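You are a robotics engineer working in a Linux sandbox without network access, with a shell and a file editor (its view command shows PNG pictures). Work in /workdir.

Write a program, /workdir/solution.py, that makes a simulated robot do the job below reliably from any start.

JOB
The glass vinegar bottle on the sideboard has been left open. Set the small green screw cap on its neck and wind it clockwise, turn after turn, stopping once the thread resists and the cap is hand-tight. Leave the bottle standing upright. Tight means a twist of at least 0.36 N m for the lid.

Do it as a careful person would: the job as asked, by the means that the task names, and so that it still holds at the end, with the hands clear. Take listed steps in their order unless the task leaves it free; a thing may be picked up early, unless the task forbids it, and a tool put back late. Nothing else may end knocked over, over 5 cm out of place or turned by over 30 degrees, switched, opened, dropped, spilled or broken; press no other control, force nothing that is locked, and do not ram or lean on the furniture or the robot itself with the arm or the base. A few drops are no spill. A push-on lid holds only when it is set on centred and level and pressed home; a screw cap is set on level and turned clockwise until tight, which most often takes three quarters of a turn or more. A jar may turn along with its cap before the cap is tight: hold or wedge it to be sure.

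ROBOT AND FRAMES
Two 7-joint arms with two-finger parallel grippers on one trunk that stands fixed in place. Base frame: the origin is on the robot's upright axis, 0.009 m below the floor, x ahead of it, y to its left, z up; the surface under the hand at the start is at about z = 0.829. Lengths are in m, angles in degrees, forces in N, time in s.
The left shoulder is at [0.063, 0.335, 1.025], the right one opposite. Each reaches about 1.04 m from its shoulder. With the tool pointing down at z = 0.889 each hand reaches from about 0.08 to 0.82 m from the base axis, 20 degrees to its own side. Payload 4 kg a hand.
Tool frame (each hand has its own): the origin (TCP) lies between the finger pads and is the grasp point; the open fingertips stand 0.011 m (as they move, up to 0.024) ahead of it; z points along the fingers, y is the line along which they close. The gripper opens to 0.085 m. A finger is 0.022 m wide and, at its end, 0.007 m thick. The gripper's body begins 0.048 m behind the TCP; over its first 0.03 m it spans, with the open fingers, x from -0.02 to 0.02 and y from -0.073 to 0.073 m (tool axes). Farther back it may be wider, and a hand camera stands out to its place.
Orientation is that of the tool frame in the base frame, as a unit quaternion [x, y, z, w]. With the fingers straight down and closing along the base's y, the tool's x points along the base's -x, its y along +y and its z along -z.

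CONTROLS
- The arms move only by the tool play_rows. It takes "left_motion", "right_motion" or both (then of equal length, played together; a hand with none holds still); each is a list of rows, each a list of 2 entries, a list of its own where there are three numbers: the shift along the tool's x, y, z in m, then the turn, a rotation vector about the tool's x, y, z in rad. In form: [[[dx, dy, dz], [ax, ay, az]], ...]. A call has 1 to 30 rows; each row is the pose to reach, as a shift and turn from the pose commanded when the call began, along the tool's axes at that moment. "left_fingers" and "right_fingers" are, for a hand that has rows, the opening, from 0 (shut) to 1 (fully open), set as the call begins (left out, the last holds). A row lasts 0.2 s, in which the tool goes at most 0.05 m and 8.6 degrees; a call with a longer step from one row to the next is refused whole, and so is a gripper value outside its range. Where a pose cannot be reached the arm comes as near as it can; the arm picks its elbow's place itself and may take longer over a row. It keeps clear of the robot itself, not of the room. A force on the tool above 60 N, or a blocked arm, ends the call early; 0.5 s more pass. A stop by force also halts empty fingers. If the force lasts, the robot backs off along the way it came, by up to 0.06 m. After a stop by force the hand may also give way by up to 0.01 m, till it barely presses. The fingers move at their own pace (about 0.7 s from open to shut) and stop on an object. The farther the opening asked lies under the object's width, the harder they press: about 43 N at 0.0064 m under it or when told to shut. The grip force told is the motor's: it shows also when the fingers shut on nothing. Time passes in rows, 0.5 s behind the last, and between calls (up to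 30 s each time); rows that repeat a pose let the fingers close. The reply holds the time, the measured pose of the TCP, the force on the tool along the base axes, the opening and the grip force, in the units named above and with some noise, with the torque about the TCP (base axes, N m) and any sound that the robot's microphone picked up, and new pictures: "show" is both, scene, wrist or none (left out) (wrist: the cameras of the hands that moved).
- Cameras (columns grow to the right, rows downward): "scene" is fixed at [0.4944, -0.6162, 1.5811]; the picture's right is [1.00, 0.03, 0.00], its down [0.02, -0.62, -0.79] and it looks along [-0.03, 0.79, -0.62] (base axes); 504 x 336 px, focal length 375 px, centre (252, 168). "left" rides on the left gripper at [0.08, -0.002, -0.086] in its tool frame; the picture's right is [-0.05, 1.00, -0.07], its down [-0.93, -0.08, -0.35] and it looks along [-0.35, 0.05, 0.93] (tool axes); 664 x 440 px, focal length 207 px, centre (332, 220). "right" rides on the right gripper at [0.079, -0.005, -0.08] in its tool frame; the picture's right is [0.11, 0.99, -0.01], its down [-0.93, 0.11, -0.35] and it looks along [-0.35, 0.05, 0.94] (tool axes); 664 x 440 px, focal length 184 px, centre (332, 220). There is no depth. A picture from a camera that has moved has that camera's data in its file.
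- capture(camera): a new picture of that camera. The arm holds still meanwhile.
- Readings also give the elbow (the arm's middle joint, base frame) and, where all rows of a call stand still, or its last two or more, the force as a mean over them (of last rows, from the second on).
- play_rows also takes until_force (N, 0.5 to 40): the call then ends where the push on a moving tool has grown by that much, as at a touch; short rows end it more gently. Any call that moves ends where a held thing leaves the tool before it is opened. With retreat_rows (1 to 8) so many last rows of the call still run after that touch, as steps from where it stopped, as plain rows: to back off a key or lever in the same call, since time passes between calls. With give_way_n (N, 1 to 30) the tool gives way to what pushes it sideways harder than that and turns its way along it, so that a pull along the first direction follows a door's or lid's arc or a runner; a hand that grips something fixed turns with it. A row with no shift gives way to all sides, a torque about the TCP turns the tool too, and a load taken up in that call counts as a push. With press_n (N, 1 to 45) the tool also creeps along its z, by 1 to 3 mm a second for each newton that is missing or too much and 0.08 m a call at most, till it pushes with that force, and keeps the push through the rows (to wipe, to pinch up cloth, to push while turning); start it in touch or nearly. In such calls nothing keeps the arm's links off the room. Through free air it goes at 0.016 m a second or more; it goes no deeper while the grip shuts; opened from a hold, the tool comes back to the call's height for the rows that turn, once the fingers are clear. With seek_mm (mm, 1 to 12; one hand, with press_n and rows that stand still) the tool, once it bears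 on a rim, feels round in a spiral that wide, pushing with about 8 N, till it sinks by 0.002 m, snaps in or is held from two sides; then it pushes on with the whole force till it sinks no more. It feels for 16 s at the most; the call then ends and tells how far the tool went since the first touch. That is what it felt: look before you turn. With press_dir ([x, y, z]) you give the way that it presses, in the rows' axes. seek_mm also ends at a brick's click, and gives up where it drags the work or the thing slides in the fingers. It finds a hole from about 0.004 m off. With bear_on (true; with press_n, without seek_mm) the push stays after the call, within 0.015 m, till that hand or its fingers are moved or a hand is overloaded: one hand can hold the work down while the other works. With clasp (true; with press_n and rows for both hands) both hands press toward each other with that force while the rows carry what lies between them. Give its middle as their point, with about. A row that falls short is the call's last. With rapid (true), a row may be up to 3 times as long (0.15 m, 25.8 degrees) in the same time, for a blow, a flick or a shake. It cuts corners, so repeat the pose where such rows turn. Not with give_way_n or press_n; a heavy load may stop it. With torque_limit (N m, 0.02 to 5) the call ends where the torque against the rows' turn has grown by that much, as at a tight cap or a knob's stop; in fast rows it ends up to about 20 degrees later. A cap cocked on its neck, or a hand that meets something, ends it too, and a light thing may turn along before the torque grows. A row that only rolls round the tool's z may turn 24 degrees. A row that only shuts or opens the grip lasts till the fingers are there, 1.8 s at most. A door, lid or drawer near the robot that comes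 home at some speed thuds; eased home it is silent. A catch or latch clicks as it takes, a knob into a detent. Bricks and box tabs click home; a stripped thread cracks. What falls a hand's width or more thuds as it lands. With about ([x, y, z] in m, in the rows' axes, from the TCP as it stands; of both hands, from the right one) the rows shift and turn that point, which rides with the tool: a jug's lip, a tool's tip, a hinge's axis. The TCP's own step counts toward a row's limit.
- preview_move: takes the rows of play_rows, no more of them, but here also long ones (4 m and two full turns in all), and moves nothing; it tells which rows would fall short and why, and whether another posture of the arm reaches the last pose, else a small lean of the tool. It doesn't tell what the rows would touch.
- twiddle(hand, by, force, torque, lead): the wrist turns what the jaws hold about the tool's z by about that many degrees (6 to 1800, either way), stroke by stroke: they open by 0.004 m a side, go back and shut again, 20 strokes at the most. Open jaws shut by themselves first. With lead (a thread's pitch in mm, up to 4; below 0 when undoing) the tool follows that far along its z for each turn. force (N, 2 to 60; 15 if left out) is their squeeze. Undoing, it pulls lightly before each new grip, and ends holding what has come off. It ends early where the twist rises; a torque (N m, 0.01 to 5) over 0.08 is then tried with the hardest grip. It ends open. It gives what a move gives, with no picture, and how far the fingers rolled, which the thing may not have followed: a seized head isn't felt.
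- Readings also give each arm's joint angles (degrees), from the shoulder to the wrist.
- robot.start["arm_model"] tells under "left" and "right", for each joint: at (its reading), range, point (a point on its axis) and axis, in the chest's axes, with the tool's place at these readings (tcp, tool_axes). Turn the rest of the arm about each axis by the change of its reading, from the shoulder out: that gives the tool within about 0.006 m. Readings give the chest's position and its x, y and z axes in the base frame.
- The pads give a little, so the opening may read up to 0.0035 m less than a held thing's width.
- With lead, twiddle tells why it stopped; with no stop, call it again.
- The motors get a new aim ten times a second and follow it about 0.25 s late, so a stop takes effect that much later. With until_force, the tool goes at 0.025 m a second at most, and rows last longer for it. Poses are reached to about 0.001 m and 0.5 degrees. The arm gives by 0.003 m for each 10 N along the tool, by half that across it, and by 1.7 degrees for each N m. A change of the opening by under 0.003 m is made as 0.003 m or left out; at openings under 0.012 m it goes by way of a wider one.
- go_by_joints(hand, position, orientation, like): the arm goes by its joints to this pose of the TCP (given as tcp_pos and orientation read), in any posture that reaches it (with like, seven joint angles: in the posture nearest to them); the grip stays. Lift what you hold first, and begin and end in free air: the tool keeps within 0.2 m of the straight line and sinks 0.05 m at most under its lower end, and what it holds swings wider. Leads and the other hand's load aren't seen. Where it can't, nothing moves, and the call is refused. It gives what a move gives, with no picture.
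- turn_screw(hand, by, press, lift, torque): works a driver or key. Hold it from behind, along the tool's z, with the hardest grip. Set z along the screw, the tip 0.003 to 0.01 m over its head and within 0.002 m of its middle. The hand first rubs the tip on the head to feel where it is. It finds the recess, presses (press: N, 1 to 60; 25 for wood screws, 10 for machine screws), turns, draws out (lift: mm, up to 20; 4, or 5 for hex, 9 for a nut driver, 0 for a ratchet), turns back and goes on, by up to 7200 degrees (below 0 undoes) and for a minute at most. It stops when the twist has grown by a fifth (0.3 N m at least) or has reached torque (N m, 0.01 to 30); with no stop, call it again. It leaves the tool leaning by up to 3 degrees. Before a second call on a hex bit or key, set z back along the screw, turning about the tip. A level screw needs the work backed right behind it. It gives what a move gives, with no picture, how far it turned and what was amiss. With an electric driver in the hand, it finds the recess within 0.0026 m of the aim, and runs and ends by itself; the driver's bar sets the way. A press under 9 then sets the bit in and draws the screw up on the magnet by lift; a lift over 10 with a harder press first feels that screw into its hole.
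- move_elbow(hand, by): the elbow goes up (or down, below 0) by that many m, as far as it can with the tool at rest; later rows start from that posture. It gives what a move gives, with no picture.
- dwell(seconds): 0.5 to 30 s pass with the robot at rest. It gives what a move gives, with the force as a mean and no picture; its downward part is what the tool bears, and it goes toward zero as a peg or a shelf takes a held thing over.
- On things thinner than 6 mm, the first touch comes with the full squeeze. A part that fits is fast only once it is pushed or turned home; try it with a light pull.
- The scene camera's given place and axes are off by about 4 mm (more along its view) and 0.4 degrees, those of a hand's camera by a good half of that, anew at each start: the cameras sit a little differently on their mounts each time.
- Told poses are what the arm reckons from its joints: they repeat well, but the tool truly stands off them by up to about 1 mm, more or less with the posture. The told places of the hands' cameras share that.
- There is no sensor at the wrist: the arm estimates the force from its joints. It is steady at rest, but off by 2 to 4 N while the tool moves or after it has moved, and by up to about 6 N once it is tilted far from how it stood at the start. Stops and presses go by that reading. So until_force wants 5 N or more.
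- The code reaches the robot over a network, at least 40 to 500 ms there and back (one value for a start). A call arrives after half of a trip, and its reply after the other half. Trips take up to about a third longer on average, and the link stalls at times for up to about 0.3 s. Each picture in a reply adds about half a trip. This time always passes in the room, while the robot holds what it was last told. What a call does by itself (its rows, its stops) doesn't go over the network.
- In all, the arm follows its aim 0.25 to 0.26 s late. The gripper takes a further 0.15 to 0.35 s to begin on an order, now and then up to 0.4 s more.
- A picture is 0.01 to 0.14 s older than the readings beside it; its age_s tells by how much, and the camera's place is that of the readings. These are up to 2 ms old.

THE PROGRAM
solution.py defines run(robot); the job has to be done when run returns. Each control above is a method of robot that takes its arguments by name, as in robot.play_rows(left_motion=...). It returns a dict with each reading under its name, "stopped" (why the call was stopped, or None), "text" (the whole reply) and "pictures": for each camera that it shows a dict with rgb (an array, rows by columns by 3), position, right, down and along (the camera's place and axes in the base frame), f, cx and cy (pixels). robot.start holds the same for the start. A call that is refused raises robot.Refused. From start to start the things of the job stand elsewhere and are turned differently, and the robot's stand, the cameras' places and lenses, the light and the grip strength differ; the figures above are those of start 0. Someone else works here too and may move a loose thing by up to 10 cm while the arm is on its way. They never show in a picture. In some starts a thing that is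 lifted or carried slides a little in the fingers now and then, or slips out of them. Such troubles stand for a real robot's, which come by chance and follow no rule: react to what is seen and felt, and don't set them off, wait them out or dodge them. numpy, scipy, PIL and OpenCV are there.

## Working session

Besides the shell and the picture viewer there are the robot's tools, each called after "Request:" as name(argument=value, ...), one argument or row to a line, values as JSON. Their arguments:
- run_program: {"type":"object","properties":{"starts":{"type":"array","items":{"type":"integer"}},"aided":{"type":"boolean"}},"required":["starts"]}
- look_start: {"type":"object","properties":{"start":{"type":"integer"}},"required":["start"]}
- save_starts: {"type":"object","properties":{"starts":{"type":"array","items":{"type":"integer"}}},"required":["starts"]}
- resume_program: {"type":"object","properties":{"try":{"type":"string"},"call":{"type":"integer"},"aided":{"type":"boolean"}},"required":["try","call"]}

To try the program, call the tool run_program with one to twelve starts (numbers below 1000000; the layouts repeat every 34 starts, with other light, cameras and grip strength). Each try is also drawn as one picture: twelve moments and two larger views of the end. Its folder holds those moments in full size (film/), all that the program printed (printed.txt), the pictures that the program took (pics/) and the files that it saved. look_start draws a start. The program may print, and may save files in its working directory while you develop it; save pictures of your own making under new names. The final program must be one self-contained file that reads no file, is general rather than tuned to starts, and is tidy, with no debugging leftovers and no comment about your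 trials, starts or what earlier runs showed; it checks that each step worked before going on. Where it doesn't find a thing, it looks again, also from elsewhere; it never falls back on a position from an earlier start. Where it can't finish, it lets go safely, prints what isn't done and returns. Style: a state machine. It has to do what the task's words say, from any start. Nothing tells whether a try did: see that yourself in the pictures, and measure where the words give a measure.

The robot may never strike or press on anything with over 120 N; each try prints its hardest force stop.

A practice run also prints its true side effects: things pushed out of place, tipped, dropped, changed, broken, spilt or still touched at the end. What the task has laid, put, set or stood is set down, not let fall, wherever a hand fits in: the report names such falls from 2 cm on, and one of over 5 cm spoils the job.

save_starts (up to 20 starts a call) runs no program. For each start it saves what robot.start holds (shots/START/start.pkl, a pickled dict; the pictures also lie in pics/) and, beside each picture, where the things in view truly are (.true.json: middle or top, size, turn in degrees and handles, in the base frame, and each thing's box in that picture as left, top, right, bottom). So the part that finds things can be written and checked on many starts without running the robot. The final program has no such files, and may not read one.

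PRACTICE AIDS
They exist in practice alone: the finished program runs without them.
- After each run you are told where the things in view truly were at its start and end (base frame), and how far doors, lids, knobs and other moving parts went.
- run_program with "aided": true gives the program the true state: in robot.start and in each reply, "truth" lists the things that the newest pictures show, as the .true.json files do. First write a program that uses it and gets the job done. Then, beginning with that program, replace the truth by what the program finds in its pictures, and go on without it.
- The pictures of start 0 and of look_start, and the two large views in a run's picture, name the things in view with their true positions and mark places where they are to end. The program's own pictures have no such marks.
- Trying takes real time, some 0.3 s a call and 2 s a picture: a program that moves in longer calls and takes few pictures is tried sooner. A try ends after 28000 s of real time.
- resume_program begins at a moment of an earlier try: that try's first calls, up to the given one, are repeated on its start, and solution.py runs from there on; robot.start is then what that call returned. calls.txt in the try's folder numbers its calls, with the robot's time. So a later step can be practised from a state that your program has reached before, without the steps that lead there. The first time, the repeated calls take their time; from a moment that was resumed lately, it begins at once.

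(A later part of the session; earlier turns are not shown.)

```bash
cd /workdir && ls && wc -l src/* && cat mk.sh && cat src/p0_head.py src/p6_job.py
```

```text
__pycache__
dev
mk.sh
pics
runs
shots
solution.py
src
start0
  122 src/p0_head.py
   99 src/p1_arm.py
  298 src/p2_vision.py
  277 src/p3_plan.py
  174 src/p4_body.py
   99 src/p5_scene.py
  474 src/p6_job.py
 1543 total
#!/bin/sh
cd /workdir && cat src/p*.py "$@" > solution.py && python3 -m py_compile solution.py && wc -l solution.py
"""Screw the green cap onto the vinegar bottle.

One hand holds the bottle while the other sets the cap on and winds it tight. Where the two
hands cannot both work at the bottle, it is first moved along the sideboard and put back
afterwards. Places are in the robot's base frame, lengths in m, angles in degrees.
"""
from collections import namedtuple
from enum import Enum, auto

import cv2
import numpy as np
from scipy.optimize import least_squares
from scipy.sparse.csgraph import dijkstra
from scipy.spatial.transform import Rotation

HANDS = ("left", "right")
OTHER = {"left": "right", "right": "left"}
UP = np.array([0.0, 0.0, 1.0])
ANY_WAY, SIDEWAYS = np.eye(3), np.eye(3)[:2]

# The shapes of the things.
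CAP_RADIUS, CAP_HEIGHT = 0.0158, 0.018
CAP_PROFILE = ((-0.009, 0.0158), (0.005, 0.0158), (0.009, 0.0135))
BOTTLE_RADIUS, BOTTLE_HEIGHT = 0.033, 0.233
BOTTLE_PROFILE = ((0.0, 0.13, 0.145, 0.155, 0.17, 0.188, 0.2, 0.233),
                  (0.033, 0.033, 0.031, 0.028, 0.0215, 0.0145, 0.013, 0.013))
COLLAR_RADIUS, COLLAR_HEIGHT = 0.0145, 0.215
CAPPED_HEIGHT = 0.229
TOP_SIZE = (1.29, 0.418)
TOP_HEIGHTS = (0.78, 0.87)
BOX_SIZE, BOX_HEIGHT = (0.329, 0.229), 0.125
BOWL_RADIUS, BOWL_HEIGHT = 0.075, 0.068


class Setback(Exception):
    """A step did not work; the message says what was seen or felt."""


# ---------------------------------------------------------------- geometry

def level(heading):
    """The level unit vector (or vectors) of a heading."""
    angle = np.radians(heading)
    return np.stack([np.cos(angle), np.sin(angle), np.zeros_like(angle)], -1)


def heading_of(vector):
    return np.degrees(np.arctan2(vector[..., 1], vector[..., 0]))


def wrapped(angle, period=360.0):
    return (angle + period / 2) % period - period / 2


def length(vector):
    return np.linalg.norm(vector, axis=-1)


def unit(vector):
    return vector / (length(vector)[..., None] + 1e-12)


def attitude(heading, pitch):
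    """Tool axes (as columns): fingers along the heading and pitched down, camera on top."""
    ahead, angle = level(heading), np.radians(pitch)[..., None]
    z = ahead * np.cos(angle) - UP * np.sin(angle)
    x = ahead * np.sin(angle) + UP * np.cos(angle)
    return np.stack([x, np.cross(z, x), z], -1)


def tool_heading(axes):
    return float(wrapped(heading_of(axes[:, 1]) + 90.0))


def turn_between(first, second):
    """The rotation vector from the first axes to the second, told in the first."""
    return Rotation.from_matrix(first.T @ second).as_rotvec()


def shifted(pose, offset):
    return pose[0] + offset, pose[1]


def backed(pose, distance):
    return shifted(pose, -distance * pose[1][:, 2])


def straight(first, last, step=0.036, angle=7.0):
    """Poses along the straight way between two poses, at most a step and an angle apart."""
    turn = turn_between(first[1], last[1])
    count = int(max(length(last[0] - first[0]) / step, np.degrees(length(turn)) / angle)) + 1
    return [(first[0] + part * (last[0] - first[0]), first[1] @ Rotation.from_rotvec(part * turn).as_matrix())
            for part in np.arange(1, count + 1) / count]


def lattice(centre, reach, step):
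    """The points of a grid round a centre; reach is its half size along x, y and z."""
    spans = [np.arange(-round(r / step), round(r / step) + 1) * step for r in reach]
    return centre + np.stack(np.meshgrid(*spans, indexing="ij"), -1).reshape(-1, 3)


def cap_middle(foot, axis=UP):
    """The middle of a cap that rests at this foot; its axis points to its closed end."""
    return foot + (CAP_HEIGHT / 2 * abs(axis[2]) + CAP_RADIUS * length(axis[:2])) * UP


class Slab(namedtuple("Slab", "centre heading size")):
    """A level rectangle."""

    def local(self, points):
        return (points - self.centre) @ np.stack([level(self.heading), level(self.heading + 90), UP], -1)

    def outside(self, points):
        """How far points lie outside it as seen from above; below zero within."""
        beyond = np.abs(self.local(points)[..., :2]) - np.array(self.size) / 2
        return length(np.maximum(beyond, 0)) + np.minimum(beyond.max(-1), 0)

    def spots(self, margin, step):
        grid = lattice(np.zeros(3), (self.size[0] / 2 - margin, self.size[1] / 2 - margin, 0), step)
        return self.centre + grid @ np.stack([level(self.heading), level(self.heading + 90), UP])




# ---------------------------------------------------------------- the job

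MOST_SETBACKS, MOST_PLANS = 8, 40
LEAST_SINK, MOST_SINK = 0.007, 0.0155
SPIRAL_PITCH = 0.0008
THREAD_LEAD = 0.0032
LEAST_TURN, MOST_TURN = 135.0, 900.0
AIMED_TWIST, ENOUGH_TWIST = 0.62, 0.46  # N m, both well over the 0.36 that counts as tight
TWIST_PER_DEGREE = 0.03
ARM_GIVE = 1.7  # degrees per N m


class State(Enum):
    SURVEY = auto()
    PLAN = auto()
    MOVE_BOTTLE = auto()
    MOVE_CAP = auto()
    PICK_CAP = auto()
    HOLD_BOTTLE = auto()
    SEAT_CAP = auto()
    WIND = auto()
    UNSEAT_CAP = auto()
    LET_GO = auto()
    RETURN_BOTTLE = auto()
    CHECK = auto()
    CLEAR_HANDS = auto()
    PUT_CAP_BACK = auto()
    REST = auto()
    DONE = auto()


def spiral():
    """Level offsets, a millimetre apart, that wind outward from nought."""
    sweep = np.sqrt(np.arange(1, 161) * 4 * np.pi * 0.001 / SPIRAL_PITCH)
    return SPIRAL_PITCH * sweep[:, None] / (2 * np.pi) * level(np.degrees(sweep))


class Job:
    """The state machine: each state is a method that does its step, checks it and names the next state."""

    def __init__(self, robot):
        self.body = Body(robot)
        self.scene = Scene(self.body.chains)
        self.first_views = {camera: [self.body.view(camera, picture)]
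                            for camera, picture in robot.start["pictures"].items()}
        self.work = self.shift = None
        self.bottle_grip = None  # the grip of the hand that is round the bottle
        self.cap_grip = None  # the grip of the hand that is round the cap
        self.cap_in_hand = None  # the middle of a carried cap, in the tool frame
        self.home, self.home_turn = None, 0.0  # where a shifted bottle belongs, and the turn back
        self.turned, self.twist = 0.0, 0.0
        self.surveys = self.plans = self.setbacks = 0
        self.checked = False

    def run(self):
        state = State.SURVEY
        while state is not State.DONE:
            try:
                state = getattr(self, state.name.lower())()
            except Setback as setback:
                print(f"{state.name}: {setback}")
                self.setbacks += 1
                state = State.CLEAR_HANDS if self.setbacks <= MOST_SETBACKS + 3 else State.DONE
        self.report()

    def report(self):
        if not self.scene.capped:
            print("Not done: the cap is not on the bottle.")
        elif not self.tight:
            print("Not done: the cap is on the bottle, but not wound tight.")
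        else:
            print(f"The cap is wound on by {self.turned:.0f} degrees, to a twist of {self.twist:.2f} N m.")
            if not self.checked:
                print("Not done: the capped bottle has not been seen standing upright at the end.")
        if self.home is not None:
            print("Not done: the bottle is not back in its place.")

    @property
    def tight(self):
        return self.scene.capped and self.twist > ENOUGH_TWIST

    @property
    def exhausted(self):
        return self.setbacks > MOST_SETBACKS or self.plans > MOST_PLANS

    # ---- getting about and looking

    def travel(self, hand, goal, *work_poses):
        posts = [] if self.scene.bottle is None else bottle_posts(self.scene.bottle)
        self.body.travel(hand, goal, self.scene.room(), posts, work_poses)

    def park(self, hand):
        if self.scene.top:
            self.travel(hand, rest_pose(hand))

    def look_round(self):
        """Views from high up near the trunk, from other places each time; they also calibrate the cameras."""
        body, views = self.body, self.first_views.pop("scene", None) or [self.body.look("scene")]
        for hand in sorted(HANDS, key=lambda hand: -length(body.pose(hand)[0] - rest_pose(hand, aside=1.0)[0])):
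            body.set_fingers(hand, FULL_OPENING)
            own = self.first_views.pop(hand, [])
            for pose in (survey_pose(hand, self.surveys), rest_pose(hand)):
                body.swing(hand, body.chains[hand].joints_for(*pose))
                own.append(body.look(hand))
            body.calibrate(hand, own)
            views += own
        self.surveys += 1
        return views

    def look_over(self, place):
        hand, pose = plan_viewpoint(self.scene.room(), place)
        self.park(OTHER[hand])
        self.travel(hand, pose)
        return self.body.look(hand)

    # ---- handling the bottle

    def holds_bottle(self):
        return abs(self.body.reading(self.bottle_grip.hand, "width") - 2 * BOTTLE_RADIUS) < 0.008

    def take_bottle(self, grip):
        """Grip the bottle; tell False, without touching it, if it has been moved."""
        body, scene, hand = self.body, self.scene, grip.hand
        body.set_fingers(hand, FULL_OPENING)
        self.travel(hand, lookout_pose(scene.bottle, grip), bottle_pose(scene.bottle, *grip[1:]))
        views = [body.look(hand)]
        if scene.follow_bottle(views):
            return False
        body.glide(hand, backed(bottle_pose(scene.bottle, *grip[1:]), STAND_OFF))
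        views.append(body.look(hand))
        if scene.follow_bottle(views):
            return False
        self.bottle_grip = grip
        body.glide(hand, bottle_pose(scene.bottle, *grip[1:]), step=0.01, tolerance=0.0015)
        body.set_fingers(hand, 0.0)
        if not self.holds_bottle():
            raise Setback("the fingers did not close on the bottle")
        return True

    def leave_bottle(self):
        """Stand the bottle on the top if it is lifted, open the fingers and draw back."""
        body, scene, (hand, *_, height) = self.body, self.scene, self.bottle_grip
        if self.holds_bottle():
            scene.bottle = np.r_[body.pose(hand)[0][:2], scene.height]
            body.play(hand, straight(body.aims[hand], (scene.bottle + height * UP, body.aims[hand][1]), 0.002))
        if body.set_fingers(hand, FULL_OPENING) < FULL_OPENING - 0.006:
            raise Setback("the fingers round the bottle did not open")
        body.glide(hand, backed((scene.bottle + height * UP, body.aims[hand][1]), STAND_OFF), step=0.012)
        self.bottle_grip = None

    def carry_bottle(self, shift):
        """Move the bottle along, barely off the top; tell False, without touching it, if it has been moved."""
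        body, hand = self.body, shift.take.hand
        self.park(OTHER[hand])
        if not self.take_bottle(shift.take):
            return False
        if self.home is None:
            self.home = self.scene.bottle
        goal = bottle_pose(np.r_[shift.target[:2], self.scene.height + 0.01], *shift.leave[1:])
        lifted = shifted(body.aims[hand], 0.01 * UP)
        body.feel(hand, straight(body.aims[hand], lifted, 0.004) + straight(lifted, goal, 0.008) + [goal])
        self.home_turn += shift.take.heading - shift.leave.heading
        if length((body.pose(hand)[0] - goal[0])[:2]) > MOVED or not self.holds_bottle():
            raise Setback("the bottle did not come along")
        self.leave_bottle()
        return True

    # ---- handling the cap

    def holds_cap(self):
        return CAP_HEIGHT - 0.005 < self.body.reading(self.cap_grip.hand, "width") < 2 * CAP_RADIUS + 0.006

    def shut_on_cap(self):
        self.body.set_fingers(self.cap_grip.hand, 0.0)
        if not self.holds_cap():
            raise Setback("the fingers did not close on the cap")

    def see_cap(self, view, guess, shifts):
        """The middle of the upright cap between the fingers, which has shifted from the guess in two given ways."""
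        spots = guess + lattice(np.zeros(3), (0.004, 0.03, 0), 0.002)[:, :2] @ shifts
        start = peak(lambda centres: cap_score([view], centres), spots, (0.008, 0.008, 0), 0.002)[0]
        start = guess + np.linalg.solve(np.c_[shifts.T, start - view.origin], start - guess)[:2] @ shifts
        cap, _, misfit = fit_cap([view], start, shifts)
        if misfit > CAP_MISFIT:
            raise Setback("the cap is not to be seen upright between the fingers")
        return cap

    def take_cap(self, grip):
        """Pick the cap off the top; tell False, without touching it, if it lies otherwise than was thought."""
        body, scene, (hand, heading, pitch, _) = self.body, self.scene, grip
        self.park(OTHER[hand])
        body.set_fingers(hand, CAP_OPENING)
        pose = cap_pose(scene.cap, heading, pitch)
        self.travel(hand, shifted(backed(pose, 0.05), 0.04 * UP), pose)
        views = [body.look(hand)]
        if scene.follow_cap(views[-1]):
            return False
        body.glide(hand, shifted(cap_pose(scene.cap, heading, pitch), 0.034 * UP))
        views.append(body.look(hand))
        if scene.follow_cap(views[-1]):
            return False
        self.cap_grip = grip
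        if not scene.touched:
            felt = body.touch_down(hand, shifted(cap_pose(scene.cap, heading, pitch), 0.005 * UP))
            scene.touch(felt - pad_depth(CAP_OPENING, pitch))
            scene.follow_cap(views[-1])
        body.glide(hand, cap_pose(scene.cap, heading, pitch), step=0.006, tolerance=0.0015)
        self.shut_on_cap()
        tcp, axes = body.pose(hand)
        self.cap_in_hand = (cap_middle(scene.cap, scene.cap_axis) - tcp) @ axes * (1, 0, 1)
        body.glide(hand, shifted(body.aims[hand], 0.04 * UP))
        if not self.holds_cap():
            raise Setback("the cap did not come up with the hand")
        return True

    def set_cap_down(self, foot, grip, axis=UP):
        """Carry the cap to a foot on the top, lower it till it rests with its axis as given, and let go."""
        body, hand, axes = self.body, grip.hand, attitude(grip.heading, grip.pitch)
        tcp = cap_middle(foot, axis) - axes @ self.cap_in_hand
        tcp[2] = max(tcp[2], foot[2] + pad_depth(2 * CAP_RADIUS, grip.pitch))
        self.travel(hand, (tcp + 0.04 * UP, attitude(grip.heading, self.cap_grip.pitch)), (tcp, axes))
        body.glide(hand, (tcp + 0.03 * UP, axes))
        felt = body.touch_down(hand, (tcp + 0.004 * UP, axes))
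        body.play(hand, [(np.r_[tcp[:2], felt], axes)])
        self.leave_cap()

    def leave_cap(self):
        """Open the fingers round the cap and raise them clear of it."""
        body, hand = self.body, self.cap_grip.hand
        if body.set_fingers(hand, CAP_OPENING) < CAP_OPENING - 0.006:
            raise Setback("the fingers round the cap did not open")
        self.cap_grip = self.cap_in_hand = None
        body.glide(hand, shifted(body.pose(hand), 0.045 * UP), step=0.01)

    def neck_pose(self, rise, back=0.0, heading=None):
        """The winding hand's pose that has the cap this far above and short of the bottle's mouth."""
        heading = self.work.stroke[0] if heading is None else heading
        foot = self.scene.bottle + (BOTTLE_HEIGHT + rise) * UP - back * level(heading)
        return cap_pose(foot, heading, self.work.pick.pitch)

    def bottle_twist(self, count):
        """The twist on the bottle, up to a constant, by how far the holding arm gives to it."""
        headings = []
        for _ in range(count):
            self.body.call("dwell", seconds=0.5)
            headings.append(tool_heading(self.body.pose(self.bottle_grip.hand)[1]))
        return -np.mean(headings) / ARM_GIVE

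    def stroke(self, first, last):
        """Turn the cap from one heading to another, or until it is tight; tell the twist after each step."""
        body, scene, (hand, _, pitch, _) = self.body, self.scene, self.cap_grip
        body.set_fingers(hand, CAP_OPENING)
        body.glide(hand, cap_pose(scene.cap, first, pitch), step=0.01, tolerance=0.0015)
        slack = self.bottle_twist(3)
        self.shut_on_cap()
        heading, twists = first, [0.0]
        while abs(heading - last) > 1 and twists[-1] < AIMED_TWIST:
            most = np.clip((AIMED_TWIST + 0.05 - twists[-1]) / TWIST_PER_DEGREE, 3, 15)
            step = np.clip(heading - last, -most, most)
            heading, self.turned = heading - step, self.turned + step
            scene.cap = scene.cap - (self.turned < 360) * THREAD_LEAD * step / 360 * UP
            body.feel(hand, straight(body.aims[hand], cap_pose(scene.cap - 0.002 * UP, heading, pitch)))
            if not self.holds_bottle() or not self.holds_cap():
                raise Setback("a hand has lost its hold")
            twists.append(self.bottle_twist(2) - slack)
        return twists

    # ---- the states

    def survey(self):
        """Find the sideboard and all that is on it, first from afar and then from above."""
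        if self.exhausted:
            return State.REST
        scene = self.scene
        self.rest()
        views = self.look_round()
        missing = scene.read(views)
        if scene.top:
            places = [place for place in (scene.cap, scene.bottle) if place is not None]
            if missing:
                places += [scene.top.centre + along * level(scene.top.heading) for along in (0.35, 0.0, -0.35)]
            missing = scene.read(views + [self.look_over(place) for place in places])
        if missing:
            raise Setback(f"{missing} is not in sight")
        return State.PLAN

    def plan(self):
        """Choose hands and grips, or else what has to be moved first."""
        scene, room, carried = self.scene, self.scene.room(), self.cap_in_hand is not None
        self.plans += 1
        if self.exhausted:
            return State.CLEAR_HANDS
        if self.tight:
            return State.RETURN_BOTTLE
        lying = None if carried or scene.capped else scene.cap
        if lying is not None and scene.cap_axis[2] < 0.5:
            return State.MOVE_CAP
        self.work = plan_work(room, scene.bottle, lying, self.cap_grip)
        if carried:
            return State.HOLD_BOTTLE if self.work.room > LEAST_ROOM else State.PUT_CAP_BACK
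        if self.work.room < FAIR_ROOM:
            self.shift = plan_better_place(room, scene.bottle, lying)
            if self.shift and self.shift.room > max(self.work.room, -LEAST_ROOM) + LEAST_ROOM:
                return State.MOVE_BOTTLE
        if self.work.room > -LEAST_ROOM:
            return State.HOLD_BOTTLE if scene.capped else State.PICK_CAP
        if scene.capped:
            raise Setback("the hands have no room at the bottle")
        return State.MOVE_CAP

    def move_bottle(self):
        """Stand the bottle where both hands can work at it."""
        self.carry_bottle(self.shift)
        return State.PLAN

    def move_cap(self):
        """Tip over a cap that does not lie open end down, or fetch it from where it is hard to get at."""
        scene = self.scene
        move = plan_cap_move(scene.room(), scene.cap, scene.cap_axis, scene.bottle)
        if move.room < -MOST_OVERLAP or scene.cap_axis[2] > 0.5 and length(move.target - move.source) < 0.03:
            raise Setback("the hands have no room to bring the cap to the bottle")
        if self.take_cap(move.take):
            axis = attitude(*move.leave[1:3]) @ attitude(*move.take[1:3]).T @ scene.cap_axis
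            scene.cap, scene.cap_axis = np.r_[move.target[:2], scene.height], axis
            self.set_cap_down(scene.cap, move.leave, axis)
        return State.PLAN

    def pick_cap(self):
        return State.HOLD_BOTTLE if self.take_cap(self.work.pick) else State.PLAN

    def hold_bottle(self):
        """Bring the winding hand near, and grip the bottle with the other."""
        scene, work = self.scene, self.work
        self.park(work.hold.hand)
        self.travel(work.pick.hand, plan_wait(scene.room(), work, scene.bottle),
                    *(self.neck_pose(-LEAST_SINK, heading=heading) for heading in work.stroke))
        if not self.take_bottle(work.hold):
            return State.PLAN
        if not scene.capped:
            return State.SEAT_CAP
        self.body.set_fingers(work.pick.hand, CAP_OPENING)
        self.body.glide(work.pick.hand, self.neck_pose(0.015))
        scene.cap = scene.bottle + (CAPPED_HEIGHT - CAP_HEIGHT / 2) * UP
        return State.WIND

    def seat_cap(self):
        """Feel for the bottle's mouth, slip the cap level over it, and let go once it sits."""
        body, scene, hand = self.body, self.scene, self.cap_grip.hand
        body.glide(hand, self.neck_pose(0.018, back=0.06))
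        view = body.look(hand)
        tcp, axes = view.hand_pose
        self.cap_in_hand = (self.see_cap(view, tcp + axes @ self.cap_in_hand, axes.T[1:]) - tcp) @ axes
        foot, score = locate(collar_score, [view], scene.bottle[None])
        mouth = (foot if score > COLLAR_SEEN and length(foot - scene.bottle) < 0.007 else scene.bottle) + BOTTLE_HEIGHT * UP

        axes = body.aims[hand][1]
        off_centre = cap_middle(mouth) - axes @ self.cap_in_hand - 0.0045 * level(self.work.stroke[0])
        body.glide(hand, (off_centre + 0.014 * UP, axes), step=0.01, tolerance=0.001)
        rim = body.touch_down(hand, (off_centre + 0.005 * UP, axes))
        view = body.look(hand)
        tcp = view.hand_pose[0]
        guess = np.r_[(tcp + axes @ self.cap_in_hand)[:2], cap_middle(mouth)[2] + tcp[2] - rim]
        cap = self.see_cap(view, guess, level(self.work.stroke[0] + np.array([90, 0])))
        self.cap_in_hand = (cap - tcp) @ axes

        on_rim = (np.r_[(tcp + mouth - cap)[:2], rim], axes)
        body.glide(hand, shifted(on_rim, 0.003 * UP), step=0.003, tolerance=0.0008)
        pressed = shifted(on_rim, -0.004 * UP)
        for offsets in (np.zeros((2, 3)), *np.split(spiral(), 20)):
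            if body.feel(hand, [shifted(pressed, offset) for offset in offsets]) < rim - 0.002:
                break
        else:
            raise Setback("the cap does not slip over the neck")
        home = (np.r_[body.pose(hand)[0][:2], rim - 0.018], axes)
        sunk = rim - body.feel(hand, straight(body.aims[hand], home, 0.003) + [home])
        if not LEAST_SINK < sunk < MOST_SINK:
            raise Setback(f"the cap sank by {1000 * sunk:.0f} mm and does not sit on the neck")
        tcp = body.pose(hand)[0]
        body.play(hand, [(tcp, axes)])
        scene.cap, scene.capped = tcp + axes @ self.cap_in_hand - CAP_HEIGHT / 2 * UP, True
        self.cap_in_hand, self.turned, self.twist = None, 0.0, 0.0
        body.set_fingers(hand, CAP_OPENING)
        return State.WIND

    def wind(self):
        """Wind the cap clockwise, stroke after stroke, until the thread resists."""
        scene, self.cap_grip = self.scene, self.work.pick
        cap = self.see_cap(self.body.look(self.cap_grip.hand), cap_middle(scene.cap), SIDEWAYS)
        if length((cap - scene.bottle)[:2]) > MOVED:
            raise Setback("the cap is not on the neck")
        scene.cap = cap - CAP_HEIGHT / 2 * UP
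        while self.turned < MOST_TURN:
            twists = self.stroke(*self.work.stroke)
            if twists[-1] > AIMED_TWIST or min(twists[-4:]) > ENOUGH_TWIST:
                if self.turned < LEAST_TURN:
                    break
                self.twist = twists[-1]
                return State.LET_GO
        print(f"WIND: the thread {'jams' if self.turned < LEAST_TURN else 'does not take hold'}")
        self.setbacks += 1
        return State.CLEAR_HANDS if self.exhausted else State.UNSEAT_CAP

    def unseat_cap(self):
        """Wind back a cap that jams or does not take hold, and lift it off to set it on anew."""
        body, hand = self.body, self.cap_grip.hand
        end = self.turned - min(self.turned, 360.0) - 30.0
        while self.turned > end:
            self.stroke(*self.work.stroke[::-1])
        tcp, axes = seated = body.pose(hand)
        if body.feel(hand, straight(seated, shifted(seated, 0.008 * UP), 0.002)) < tcp[2] + 0.0065:
            body.play(hand, [seated] * 2)
            raise Setback("the cap does not come off the neck")
        self.cap_in_hand, self.scene.capped = (cap_middle(self.scene.cap) - tcp) @ axes, False
        body.glide(hand, shifted(seated, 0.035 * UP), step=0.005)
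        return State.SEAT_CAP

    def let_go(self):
        """Take the hand off the cap, then the other off the bottle."""
        winder = self.cap_grip.hand
        self.leave_cap()
        self.park(winder)
        self.leave_bottle()
        return State.RETURN_BOTTLE

    def return_bottle(self):
        """Put a shifted bottle back where it stood, turned as it was."""
        if self.home is not None:
            shift = plan_shift(self.scene.room(), self.scene.bottle, self.home, turn=self.home_turn)
            if shift.room > -LEAST_ROOM:
                if not self.carry_bottle(shift):
                    return State.PLAN
                self.home, self.home_turn = None, 0.0
        return State.CHECK

    def check(self):
        """See, with the hands off it, that the bottle stands upright with the cap on top."""
        view = self.look_over(self.scene.bottle)
        self.rest()
        self.scene.follow_bottle([view] + [self.body.look(hand) for hand in HANDS])
        self.checked = True
        return State.DONE

    def clear_hands(self):
        """After a setback, get the hands off the things; a carried cap stays in the fingers."""
        body = self.body
        if self.cap_in_hand is not None and self.holds_cap():
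            body.glide(self.cap_grip.hand, shifted(body.pose(self.cap_grip.hand), 0.035 * UP), step=0.005)
        elif self.cap_grip:
            if self.cap_in_hand is not None:
                self.scene.cap = np.r_[body.pose(self.cap_grip.hand)[0][:2], self.scene.height]
            self.leave_cap()
        if self.bottle_grip:
            self.leave_bottle()
        return State.PUT_CAP_BACK if self.cap_grip else State.SURVEY

    def put_cap_back(self):
        """Lay a carried cap on a free spot, so that the hands can start afresh."""
        scene = self.scene
        self.park(OTHER[self.cap_grip.hand])
        scene.cap, heading = plan_cap_rest(scene.room(), self.cap_grip, scene.cap, scene.bottle)
        self.set_cap_down(scene.cap, self.cap_grip._replace(heading=heading), scene.cap_axis)
        return State.SURVEY

    def rest(self):
        """Park both hands, the higher one first."""
        for hand in sorted(HANDS, key=lambda hand: -self.body.pose(hand)[0][2]):
            self.park(hand)
        return State.DONE


def run(robot):
    Job(robot).run()
```

```bash
cd /workdir && cat src/p1_arm.py src/p4_body.py src/p5_scene.py
```

```text
# ---------------------------------------------------------------- the arms' shape and joints

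FULL_OPENING, PAD_WIDTH, PAD_THICKNESS = 0.085, 0.022, 0.0065
UPPER_ARM, FOREARM, WRIST_TO_TCP = 0.421, 0.314, 0.31


def finger_tip(opening):
    """How far the finger tips stand ahead of the TCP."""
    return np.interp(opening, (0.0, 0.03, 0.055, FULL_OPENING), (0.024, 0.0225, 0.0195, 0.011))


def pad_depth(opening, pitch):
    """How far the lowest corners of the pads lie below the TCP."""
    return finger_tip(opening) * np.sin(np.radians(pitch)) + PAD_WIDTH / 2 * np.abs(np.cos(np.radians(pitch)))


def hand_balls(opening):
    """Balls (x, y, z, radius in the tool frame) that cover a hand with its camera and wrist."""
    half, tip = opening / 2, finger_tip(opening)
    finger = [(0, half + 0.005, tip - 0.009, 0.010), (0, half + 0.007, tip - 0.026, 0.011),
              (0, half + 0.018, tip - 0.050, 0.018), (0, 0.042 + 0.3 * half, -0.068, 0.021)]
    mirrored = [(x, -y, z, radius) for x, y, z, radius in finger]
    body = [(0, 0, -0.072, 0.028), (-0.036, 0, -0.097, 0.024), (0, 0, -0.115, 0.041), (0, 0, -0.155, 0.041),
            (0, 0, -0.195, 0.041), (0, 0, -0.235, 0.042), (0, 0, -0.275, 0.05), (0, 0, -0.31, 0.058),
            (0.085, 0, -0.097, 0.022), (0.055, 0.026, -0.147, 0.025), (0.055, -0.026, -0.147, 0.025)]
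    return np.array(finger + mirrored + body)


def arm_balls(tcp, axes, elbow, opening):
    """Centres and radii of balls that cover hand and forearm; poses may come as arrays."""
    hand = hand_balls(opening)
    centres = tcp[..., None, :] + hand[:, :3] @ np.swapaxes(axes, -1, -2)
    wrist = (tcp - WRIST_TO_TCP * axes[..., 2])[..., None, :]
    forearm = wrist + np.linspace(0.2, 1, 5)[:, None] * (elbow[..., None, :] - wrist)
    return np.concatenate([centres, forearm], -2), np.r_[hand[:, 3], 0.05, 0.05, 0.055, 0.06, 0.075]


class Chain:
    """The kinematics of one arm."""

    def __init__(self, model, chest):
        self.at, self.limits = np.array(model["at"]), np.array(model["range"])
        self.points, self.axes = np.array(model["point"]) + chest, unit(np.array(model["axis"]))
        self.tcp = np.array(model["tcp"]) + chest
        self.tool = Rotation.from_matrix(np.array(model["tool_axes"]).T).as_matrix()
        self.shoulder = np.r_[self.points[0, :2], self.points[1, 2]]

    def forward(self, joints):
        """TCP, tool axes, joint points and joint axes at these joint angles."""
        turn, shift, points, axes = np.eye(3), np.zeros(3), [], []
        turns = Rotation.from_rotvec(self.axes * np.radians(joints - self.at)[:, None]).as_matrix()
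        for point, axis, own in zip(self.points, self.axes, turns):
            points.append(turn @ point + shift)
            axes.append(turn @ axis)
            shift, turn = shift + turn @ (point - own @ point), turn @ own
        return turn @ self.tcp + shift, turn @ self.tool, np.array(points), np.array(axes)

    def raised_elbow(self, tcp, axes):
        """Where the elbow is when it points up, and the reach (m) that the pose leaves to spare."""
        span = tcp - WRIST_TO_TCP * axes[..., 2] - self.shoulder
        distance, along = length(span)[..., None], unit(span)
        foot = (distance ** 2 + UPPER_ARM ** 2 - FOREARM ** 2) / (2 * distance)
        rise = np.sqrt(np.maximum(UPPER_ARM ** 2 - foot ** 2, 0))
        elbow = foot * along + rise * unit(UP - along * along[..., 2:])
        bend = np.degrees(np.arccos(np.clip(np.sum(unit(span - elbow) * axes[..., 2], -1), -1, 1)))
        spare = np.minimum(UPPER_ARM + FOREARM - 0.008 - distance[..., 0], length(span[..., :2]) - 0.15)
        spare = np.minimum(spare, np.minimum(distance[..., 0] - 0.29, (108 - bend) * 0.002))
        return self.shoulder + elbow, spare

    def joints_for(self, tcp, axes, like=np.zeros(7)):
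        """The joint angles for a pose, with the elbow up and the wrist wound most like in a given posture."""
        azimuth = heading_of(tcp - WRIST_TO_TCP * axes[:, 2] - self.shoulder)
        free, found = [0, 1, 3, 4, 5, 6], []
        for twist, bend in ((0, 35), (0, -35), (80, 35), (80, -35)):
            joints = np.array([azimuth * self.axes[0, 2], 25, 0, 80, twist, bend, -twist], float)
            for _ in range(60):
                at, tool, points, spins = self.forward(joints)
                miss = np.r_[tcp - at, 0.3 * tool @ turn_between(tool, axes)]
                if length(miss) < 2e-4:
                    break
                slope = np.vstack([np.cross(spins, at - points).T, 0.3 * spins.T])[:, free]
                step = np.degrees(np.linalg.solve(slope.T @ slope + 1e-4 * np.eye(6), slope.T @ miss))
                joints[free] += step * min(1.0, 20 / np.abs(step).max())
                joints = np.clip(wrapped(joints), *self.limits.T)
            found.append((max(length(miss), 1e-3) * 1e5 + np.abs(joints - like)[[4, 6]].sum(), joints))
        return min(found, key=lambda entry: entry[0])[1]

    def joints_before(self, poses, like):
        """The joint angles for the first pose, if possible like the given ones, from which the wrist can go on to the rest."""
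        way = [poses[0]] + [pose for first, last in zip(poses, poses[1:]) for pose in straight(first, last, 0.05, 15.0)]
        postures = np.array([self.joints_for(*pose) for pose in way])
        rolls = np.unwrap(postures[:, [4, 6]] - postures[0, [4, 6]], period=180, axis=0)
        flipped = wrapped(postures[0] * (1, 1, 1, 1, 1, -1, 1) + (0, 0, 0, 0, 180, 0, 180))

        def cost(joints):
            return np.abs(joints - like)[4:] @ (1, 3, 1) + 25 * max(np.abs(joints[[4, 6]] + rolls).max() - 145, 0)
        return min(postures[0], flipped, key=cost)



# ---------------------------------------------------------------- moving

ROWS_PER_CALL = 30
TRAVEL_ROOM, CRUISE_HEIGHT = 0.06, 0.31
PADS_SEEN = 0.5


class Body:
    """The robot's arms and cameras, with the newest readings and the poses last commanded (aims)."""

    def __init__(self, robot):
        self.robot, self.readings = robot, dict(robot.start)
        chest = np.array(robot.start["chest position"])
        self.chains = {hand: Chain(robot.start["arm_model"][hand], chest) for hand in HANDS}
        self.aims = {hand: self.pose(hand) for hand in HANDS}
        self.camera_errors = {hand: np.zeros(3) for hand in HANDS}

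    def call(self, control, **arguments):
        try:
            reply = getattr(self.robot, control)(**arguments)
        except self.robot.Refused as refusal:
            raise Setback(f"{control} was refused: {refusal}") from refusal
        self.readings.update(reply)
        return reply

    def reading(self, hand, name):
        return np.array(self.readings[f"{hand}_{name}"], float)

    def pose(self, hand):
        return self.reading(hand, "tcp_pos"), Rotation.from_quat(self.reading(hand, "orientation")).as_matrix()

    def balls(self, hand):
        return arm_balls(*self.pose(hand), self.reading(hand, "elbow"), self.reading(hand, "width"))

    def view(self, camera, picture):
        arms = [self.balls(hand) for hand in HANDS]
        if camera not in HANDS:
            return View(picture, arms)
        pose = self.pose(camera)
        return View({**picture, "position": picture["position"] - pose[1] @ self.camera_errors[camera]}, arms, pose)

    def look(self, camera):
        return self.view(camera, self.call("capture", camera=camera)["pictures"][camera])

    def calibrate(self, hand, views):
        """Learn from views with the fingers fully open where a hand's camera sits, and correct them."""
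        error, match = camera_error(views)
        if match > PADS_SEEN:
            self.camera_errors[hand] += error
            for view in views:
                view.origin -= view.hand_pose[1] @ error

    def play(self, hand, poses, **options):
        """Command poses, one a row; tell why the robot stopped early, if it did."""
        for first in range(0, len(poses), ROWS_PER_CALL):
            (tcp, axes), batch = self.aims[hand], poses[first:first + ROWS_PER_CALL]
            rows = [[((to - tcp) @ axes).tolist(), turn_between(axes, turned).tolist()] for to, turned in batch]
            stopped = self.call("play_rows", **{f"{hand}_motion": rows}, **options)["stopped"]
            self.aims[hand] = self.pose(hand) if stopped else batch[-1]
            if stopped:
                return stopped
        return None

    def feel(self, hand, poses, **options):
        """Command poses that the springy arm may be held back from; tell the height it came to."""
        stopped = self.play(hand, poses, **options)
        if stopped:
            raise Setback(f"the {hand} arm {stopped}")
        return self.pose(hand)[0][2]

    def follow(self, hand, poses, tolerance):
        """Go through poses in free air, and correct the last until it is met within the tolerance."""
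        goal = poses[-1]
        for _ in range(3):
            self.feel(hand, poses + [goal])
            tcp, axes = self.pose(hand)
            miss = max(length(goal[0] - tcp), 0.08 * length(turn_between(axes, goal[1])))
            if miss < tolerance:
                return
            self.aims[hand], poses = (tcp, axes), straight((tcp, axes), goal)
            if miss > 0.015:
                break
        if miss > tolerance + 0.002:
            raise Setback(f"the {hand} arm fell short by {1000 * miss:.0f} mm")

    def glide(self, hand, goal, step=0.02, tolerance=0.004):
        self.follow(hand, straight(self.aims[hand], goal, step), tolerance)

    def touch_down(self, hand, pose):
        """Go to a pose and on downward until the hand is held up; ease off and tell the height of the touch."""
        for depth in np.arange(0.002, 0.027, 0.002):
            goal = shifted(pose, -depth * UP)
            height = self.feel(hand, straight(self.aims[hand], goal, 0.005) + [goal])
            if height > goal[0][2] + 0.0016:
                self.play(hand, [shifted(pose, (height + 0.002 - pose[0][2]) * UP)] * 3)
                return height
        raise Setback(f"the {hand} hand feels nothing under it")

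    def set_fingers(self, hand, opening):
        """Open or shut the fingers, and tell the width at which they came to rest."""
        self.play(hand, [self.aims[hand]], **{f"{hand}_fingers": opening / FULL_OPENING})
        for _ in range(4):
            width = float(self.reading(hand, "width"))
            if abs(width - opening) < 0.003 or self.reading(hand, "finger_force") > 15 and opening < width:
                break
            self.call("dwell", seconds=0.5)
        return float(self.reading(hand, "width"))

    def swing(self, hand, joints, seems_free=False):
        """Go to a posture joint by joint. A way that the robot declines but that seems free is felt along slowly."""
        chain, start = self.chains[hand], self.reading(hand, "joint angles")
        tcp, axes = chain.forward(joints)[:2]
        try:
            stopped = self.call("go_by_joints", hand=hand, position=tcp.tolist(), like=joints.tolist(),
                                orientation=Rotation.from_matrix(axes).as_quat().tolist())["stopped"]
        except Setback:
            if not seems_free:
                raise
            poses = [self.aims[hand]]
            for between in np.linspace(start, joints, int(length(joints - start) / 6) + 2)[1:]:
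                poses += straight(poses[-1], chain.forward(between)[:2], 0.02)
            stopped = self.play(hand, poses[1:], until_force=15)
        self.aims[hand] = self.pose(hand)
        if stopped or length(self.aims[hand][0] - tcp) > 0.01:
            raise Setback(f"the {hand} arm {stopped or 'fell short'}")

    def travel(self, hand, goal, room, posts, work_poses=()):
        """Go to a pose by a short way that keeps clear of the room, these posts and the other arm.

        The wrist ends up wound in the way that suits the work poses that are to follow.
        """
        chain, opening, others = self.chains[hand], self.reading(hand, "width"), self.balls(OTHER[hand])
        if len(straight(self.pose(hand), goal, 0.005)) == 1:
            return

        def gaps_along(first, last):
            frames = [chain.forward(joints) for joints in np.linspace(first, last, int(length(last - first) / 3) + 3)]
            tcp, axes, points, _ = map(np.array, zip(*frames))
            centres, radii = arm_balls(tcp, axes, points[:, 3], opening)
            gaps = (room.clearance(centres, radii, posts), gap_between(centres, radii, *others),
                    (centres[..., 2] - radii).min(-1) - room.top.centre[2])
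            return np.min(gaps, 0), centres, tcp

        def cost(first, last):
            gaps, centres, tcp = gaps_along(first, last)
            toll = 1 + 40 * np.maximum(1 - gaps / TRAVEL_ROOM, 0) ** 3 + 2e4 * np.maximum(least - gaps, 0)
            return 0.03 + strays(tcp) + length(np.diff(centres, axis=0)).max(-1) @ (toll[1:] + toll[:-1]) / 2

        def strays(tcp):
            aside = length(np.cross(tcp - tcp[0], unit(tcp[-1] - tcp[0])))
            return aside.max() > 0.18 or tcp[:, 2].min() < tcp[[0, -1], 2].min() - 0.04

        now = self.reading(hand, "joint angles")
        postures = [now, chain.joints_before([goal, *work_poses], now)]
        direct, _, tcp = gaps_along(*postures)
        least, way = min(direct[0], max(direct[-1], -MOST_OVERLAP), FAIR_ROOM), [1]
        if strays(tcp) or direct.min() < min(direct[0], direct[-1], TRAVEL_ROOM) - 0.003:
            for pose, posture in zip((self.pose(hand), goal), postures[:2]):
                rise = max(room.top.centre[2] + CRUISE_HEIGHT - pose[0][2], 0.06)
                stops = [shifted(pose, part * rise * UP - back * level(tool_heading(pose[1])))
                         for part, back in ((0.5, 0), (1, 0), (0.5, 0.06), (1, 0.1), (1.5, 0.05))]
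                postures += [chain.joints_for(*stop, posture) for stop in stops if chain.raised_elbow(*stop)[1] > 0]
            postures.append(chain.joints_for(*rest_pose(hand)))
            costs = [[cost(first, last) if i < j else 0 for j, last in enumerate(postures)]
                     for i, first in enumerate(postures)]
            before = dijkstra(np.array(costs), directed=False, indices=0, return_predecessors=True)[1]
            while before[way[0]] > 0:
                way.insert(0, before[way[0]])
        tightest = min(gaps_along(postures[i], postures[j])[0].min() for i, j in zip([0, *way], way))
        if tightest < min(least - 0.005, 0):
            raise Setback(f"there is no free way for the {hand} arm")
        for index in way:
            self.swing(hand, postures[index], seems_free=True)


# ---------------------------------------------------------------- what is where

Bystander = namedtuple("Bystander", "score least tiers")
BYSTANDERS = (Bystander(water_bottle_score, 0.25, ((0.033, 0.165), (0.02, 0.22))),
              Bystander(spray_bottle_score, 0.25, ((0.09, 0.23),)),
              Bystander(bowl_score, 0.3, ((BOWL_RADIUS, BOWL_HEIGHT),)))
CAP_SEEN, BOTTLE_SEEN, COLLAR_SEEN, TOP_SEEN, BOX_SEEN = 0.35, 0.22, 0.12, 0.35, 0.2
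CAP_MISFIT = 0.0012
MOVED = 0.012
STEEP = np.sin(np.radians(60))  # in flatter views a cap on its side has the outline of an upright one


def showing_cap(views, centre):
    return [view for view in views if cap_score([view], centre[None])[0] > 0.25]


class Scene:
    """Where the sideboard and the feet of the things on it are, as far as they have been seen."""

    def __init__(self, chains):
        self.chains = chains
        self.top = self.box = self.bottle = self.cap = None
        self.cap_axis, self.bystanders = UP, {}
        self.touched = self.capped = False

    @property
    def height(self):
        return self.top.centre[2]

    def room(self):
        posts = [(foot, *tier) for kind, foot in self.bystanders.items() for tier in kind.tiers]
        return Room(self.chains, self.top, self.box, posts)

    def read(self, views):
        """Look for everything on the whole top; tell what is missing, if anything is."""
        if not self.touched and not self.find_top(views):
            return "the sideboard with the cap on it"
        for kind in BYSTANDERS:
            foot, score = locate(kind.score, views, self.top.spots(0.025, 0.01))
            if score > kind.least:
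                self.bystanders[kind] = foot
        spots = self.top.spots(0.025, 0.005)
        bare = locate(open_bottle_score, views, spots)
        capped = locate(capped_bottle_score, views, spots) if self.capped else (None, 0.0)
        if max(bare[1], capped[1]) < BOTTLE_SEEN:
            return "the upright vinegar bottle"
        self.capped = capped[1] > bare[1]
        self.bottle = capped[0] if self.capped else bare[0]
        if not self.capped:
            cap, score = find_cap(views, [self.height])
            if score < CAP_SEEN or self.top.outside(cap) > 0.01:
                return "the cap"
            self.cap = np.r_[cap[:2], self.height]
        return None

    def find_top(self, views):
        """Find the top, whose height the cap gives away, and the box on it."""
        cap, score = find_cap(views, np.arange(*TOP_HEIGHTS, 0.004))
        if score < CAP_SEEN or len(showing_cap(views, cap)) < 2:
            return False
        foot = fit_cap(showing_cap(views, cap), cap, ANY_WAY)[0] - CAP_HEIGHT / 2 * UP
        top, score = find_slab(views, foot, TOP_SIZE, reach=1.3, turn_step=1, dark=1.0)
        if score < TOP_SEEN:
            return False
        box, score = find_slab(views, top.centre + BOX_HEIGHT * UP, BOX_SIZE, reach=0.8, turn_step=2, dark=0.0)
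        self.top, self.cap, self.box = top, foot, box if score > BOX_SEEN else None
        return True

    def touch(self, height):
        """Take over the top's height as it was felt."""
        self.top, self.touched = self.top._replace(centre=np.r_[self.top.centre[:2], height]), True
        self.cap, self.bottle = np.r_[self.cap[:2], height], np.r_[self.bottle[:2], height]

    def follow_bottle(self, views):
        """Find the bottle anew near its place, and tell whether it has been moved."""
        spots = self.top.spots(0.02, 0.003)
        spots = spots[length(spots - self.bottle) < 0.15]
        foot, score = locate(capped_bottle_score if self.capped else open_bottle_score, views, spots)
        if score < BOTTLE_SEEN:
            raise Setback(f"the {'capped' if self.capped else 'open'} bottle is not to be seen where it stood")
        moved, self.bottle = length(foot - self.bottle) > MOVED, foot
        return moved

    def follow_cap(self, view):
        """Find the lying cap anew in a close view, and tell whether it lies otherwise than was thought."""
        cap, score = find_cap([view], [self.height])
        if score < CAP_SEEN or length(cap - self.cap) > 0.15:
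            raise Setback("the cap is not to be seen where it lay")
        axis = self.cap_axis
        if unit(view.origin - cap)[2] > STEEP:
            cap, axis, misfit = cap_lie(view, cap, self.height)
            if misfit > CAP_MISFIT:
                raise Setback("what lies there is not shaped like the cap")
        moved = length((cap - self.cap)[:2]) > MOVED
        turned = abs(axis[2] - self.cap_axis[2]) > 0.5 or length(np.cross(axis, self.cap_axis)) > 0.2
        self.cap, self.cap_axis = np.r_[cap[:2], self.height], axis
        return moved or turned
```

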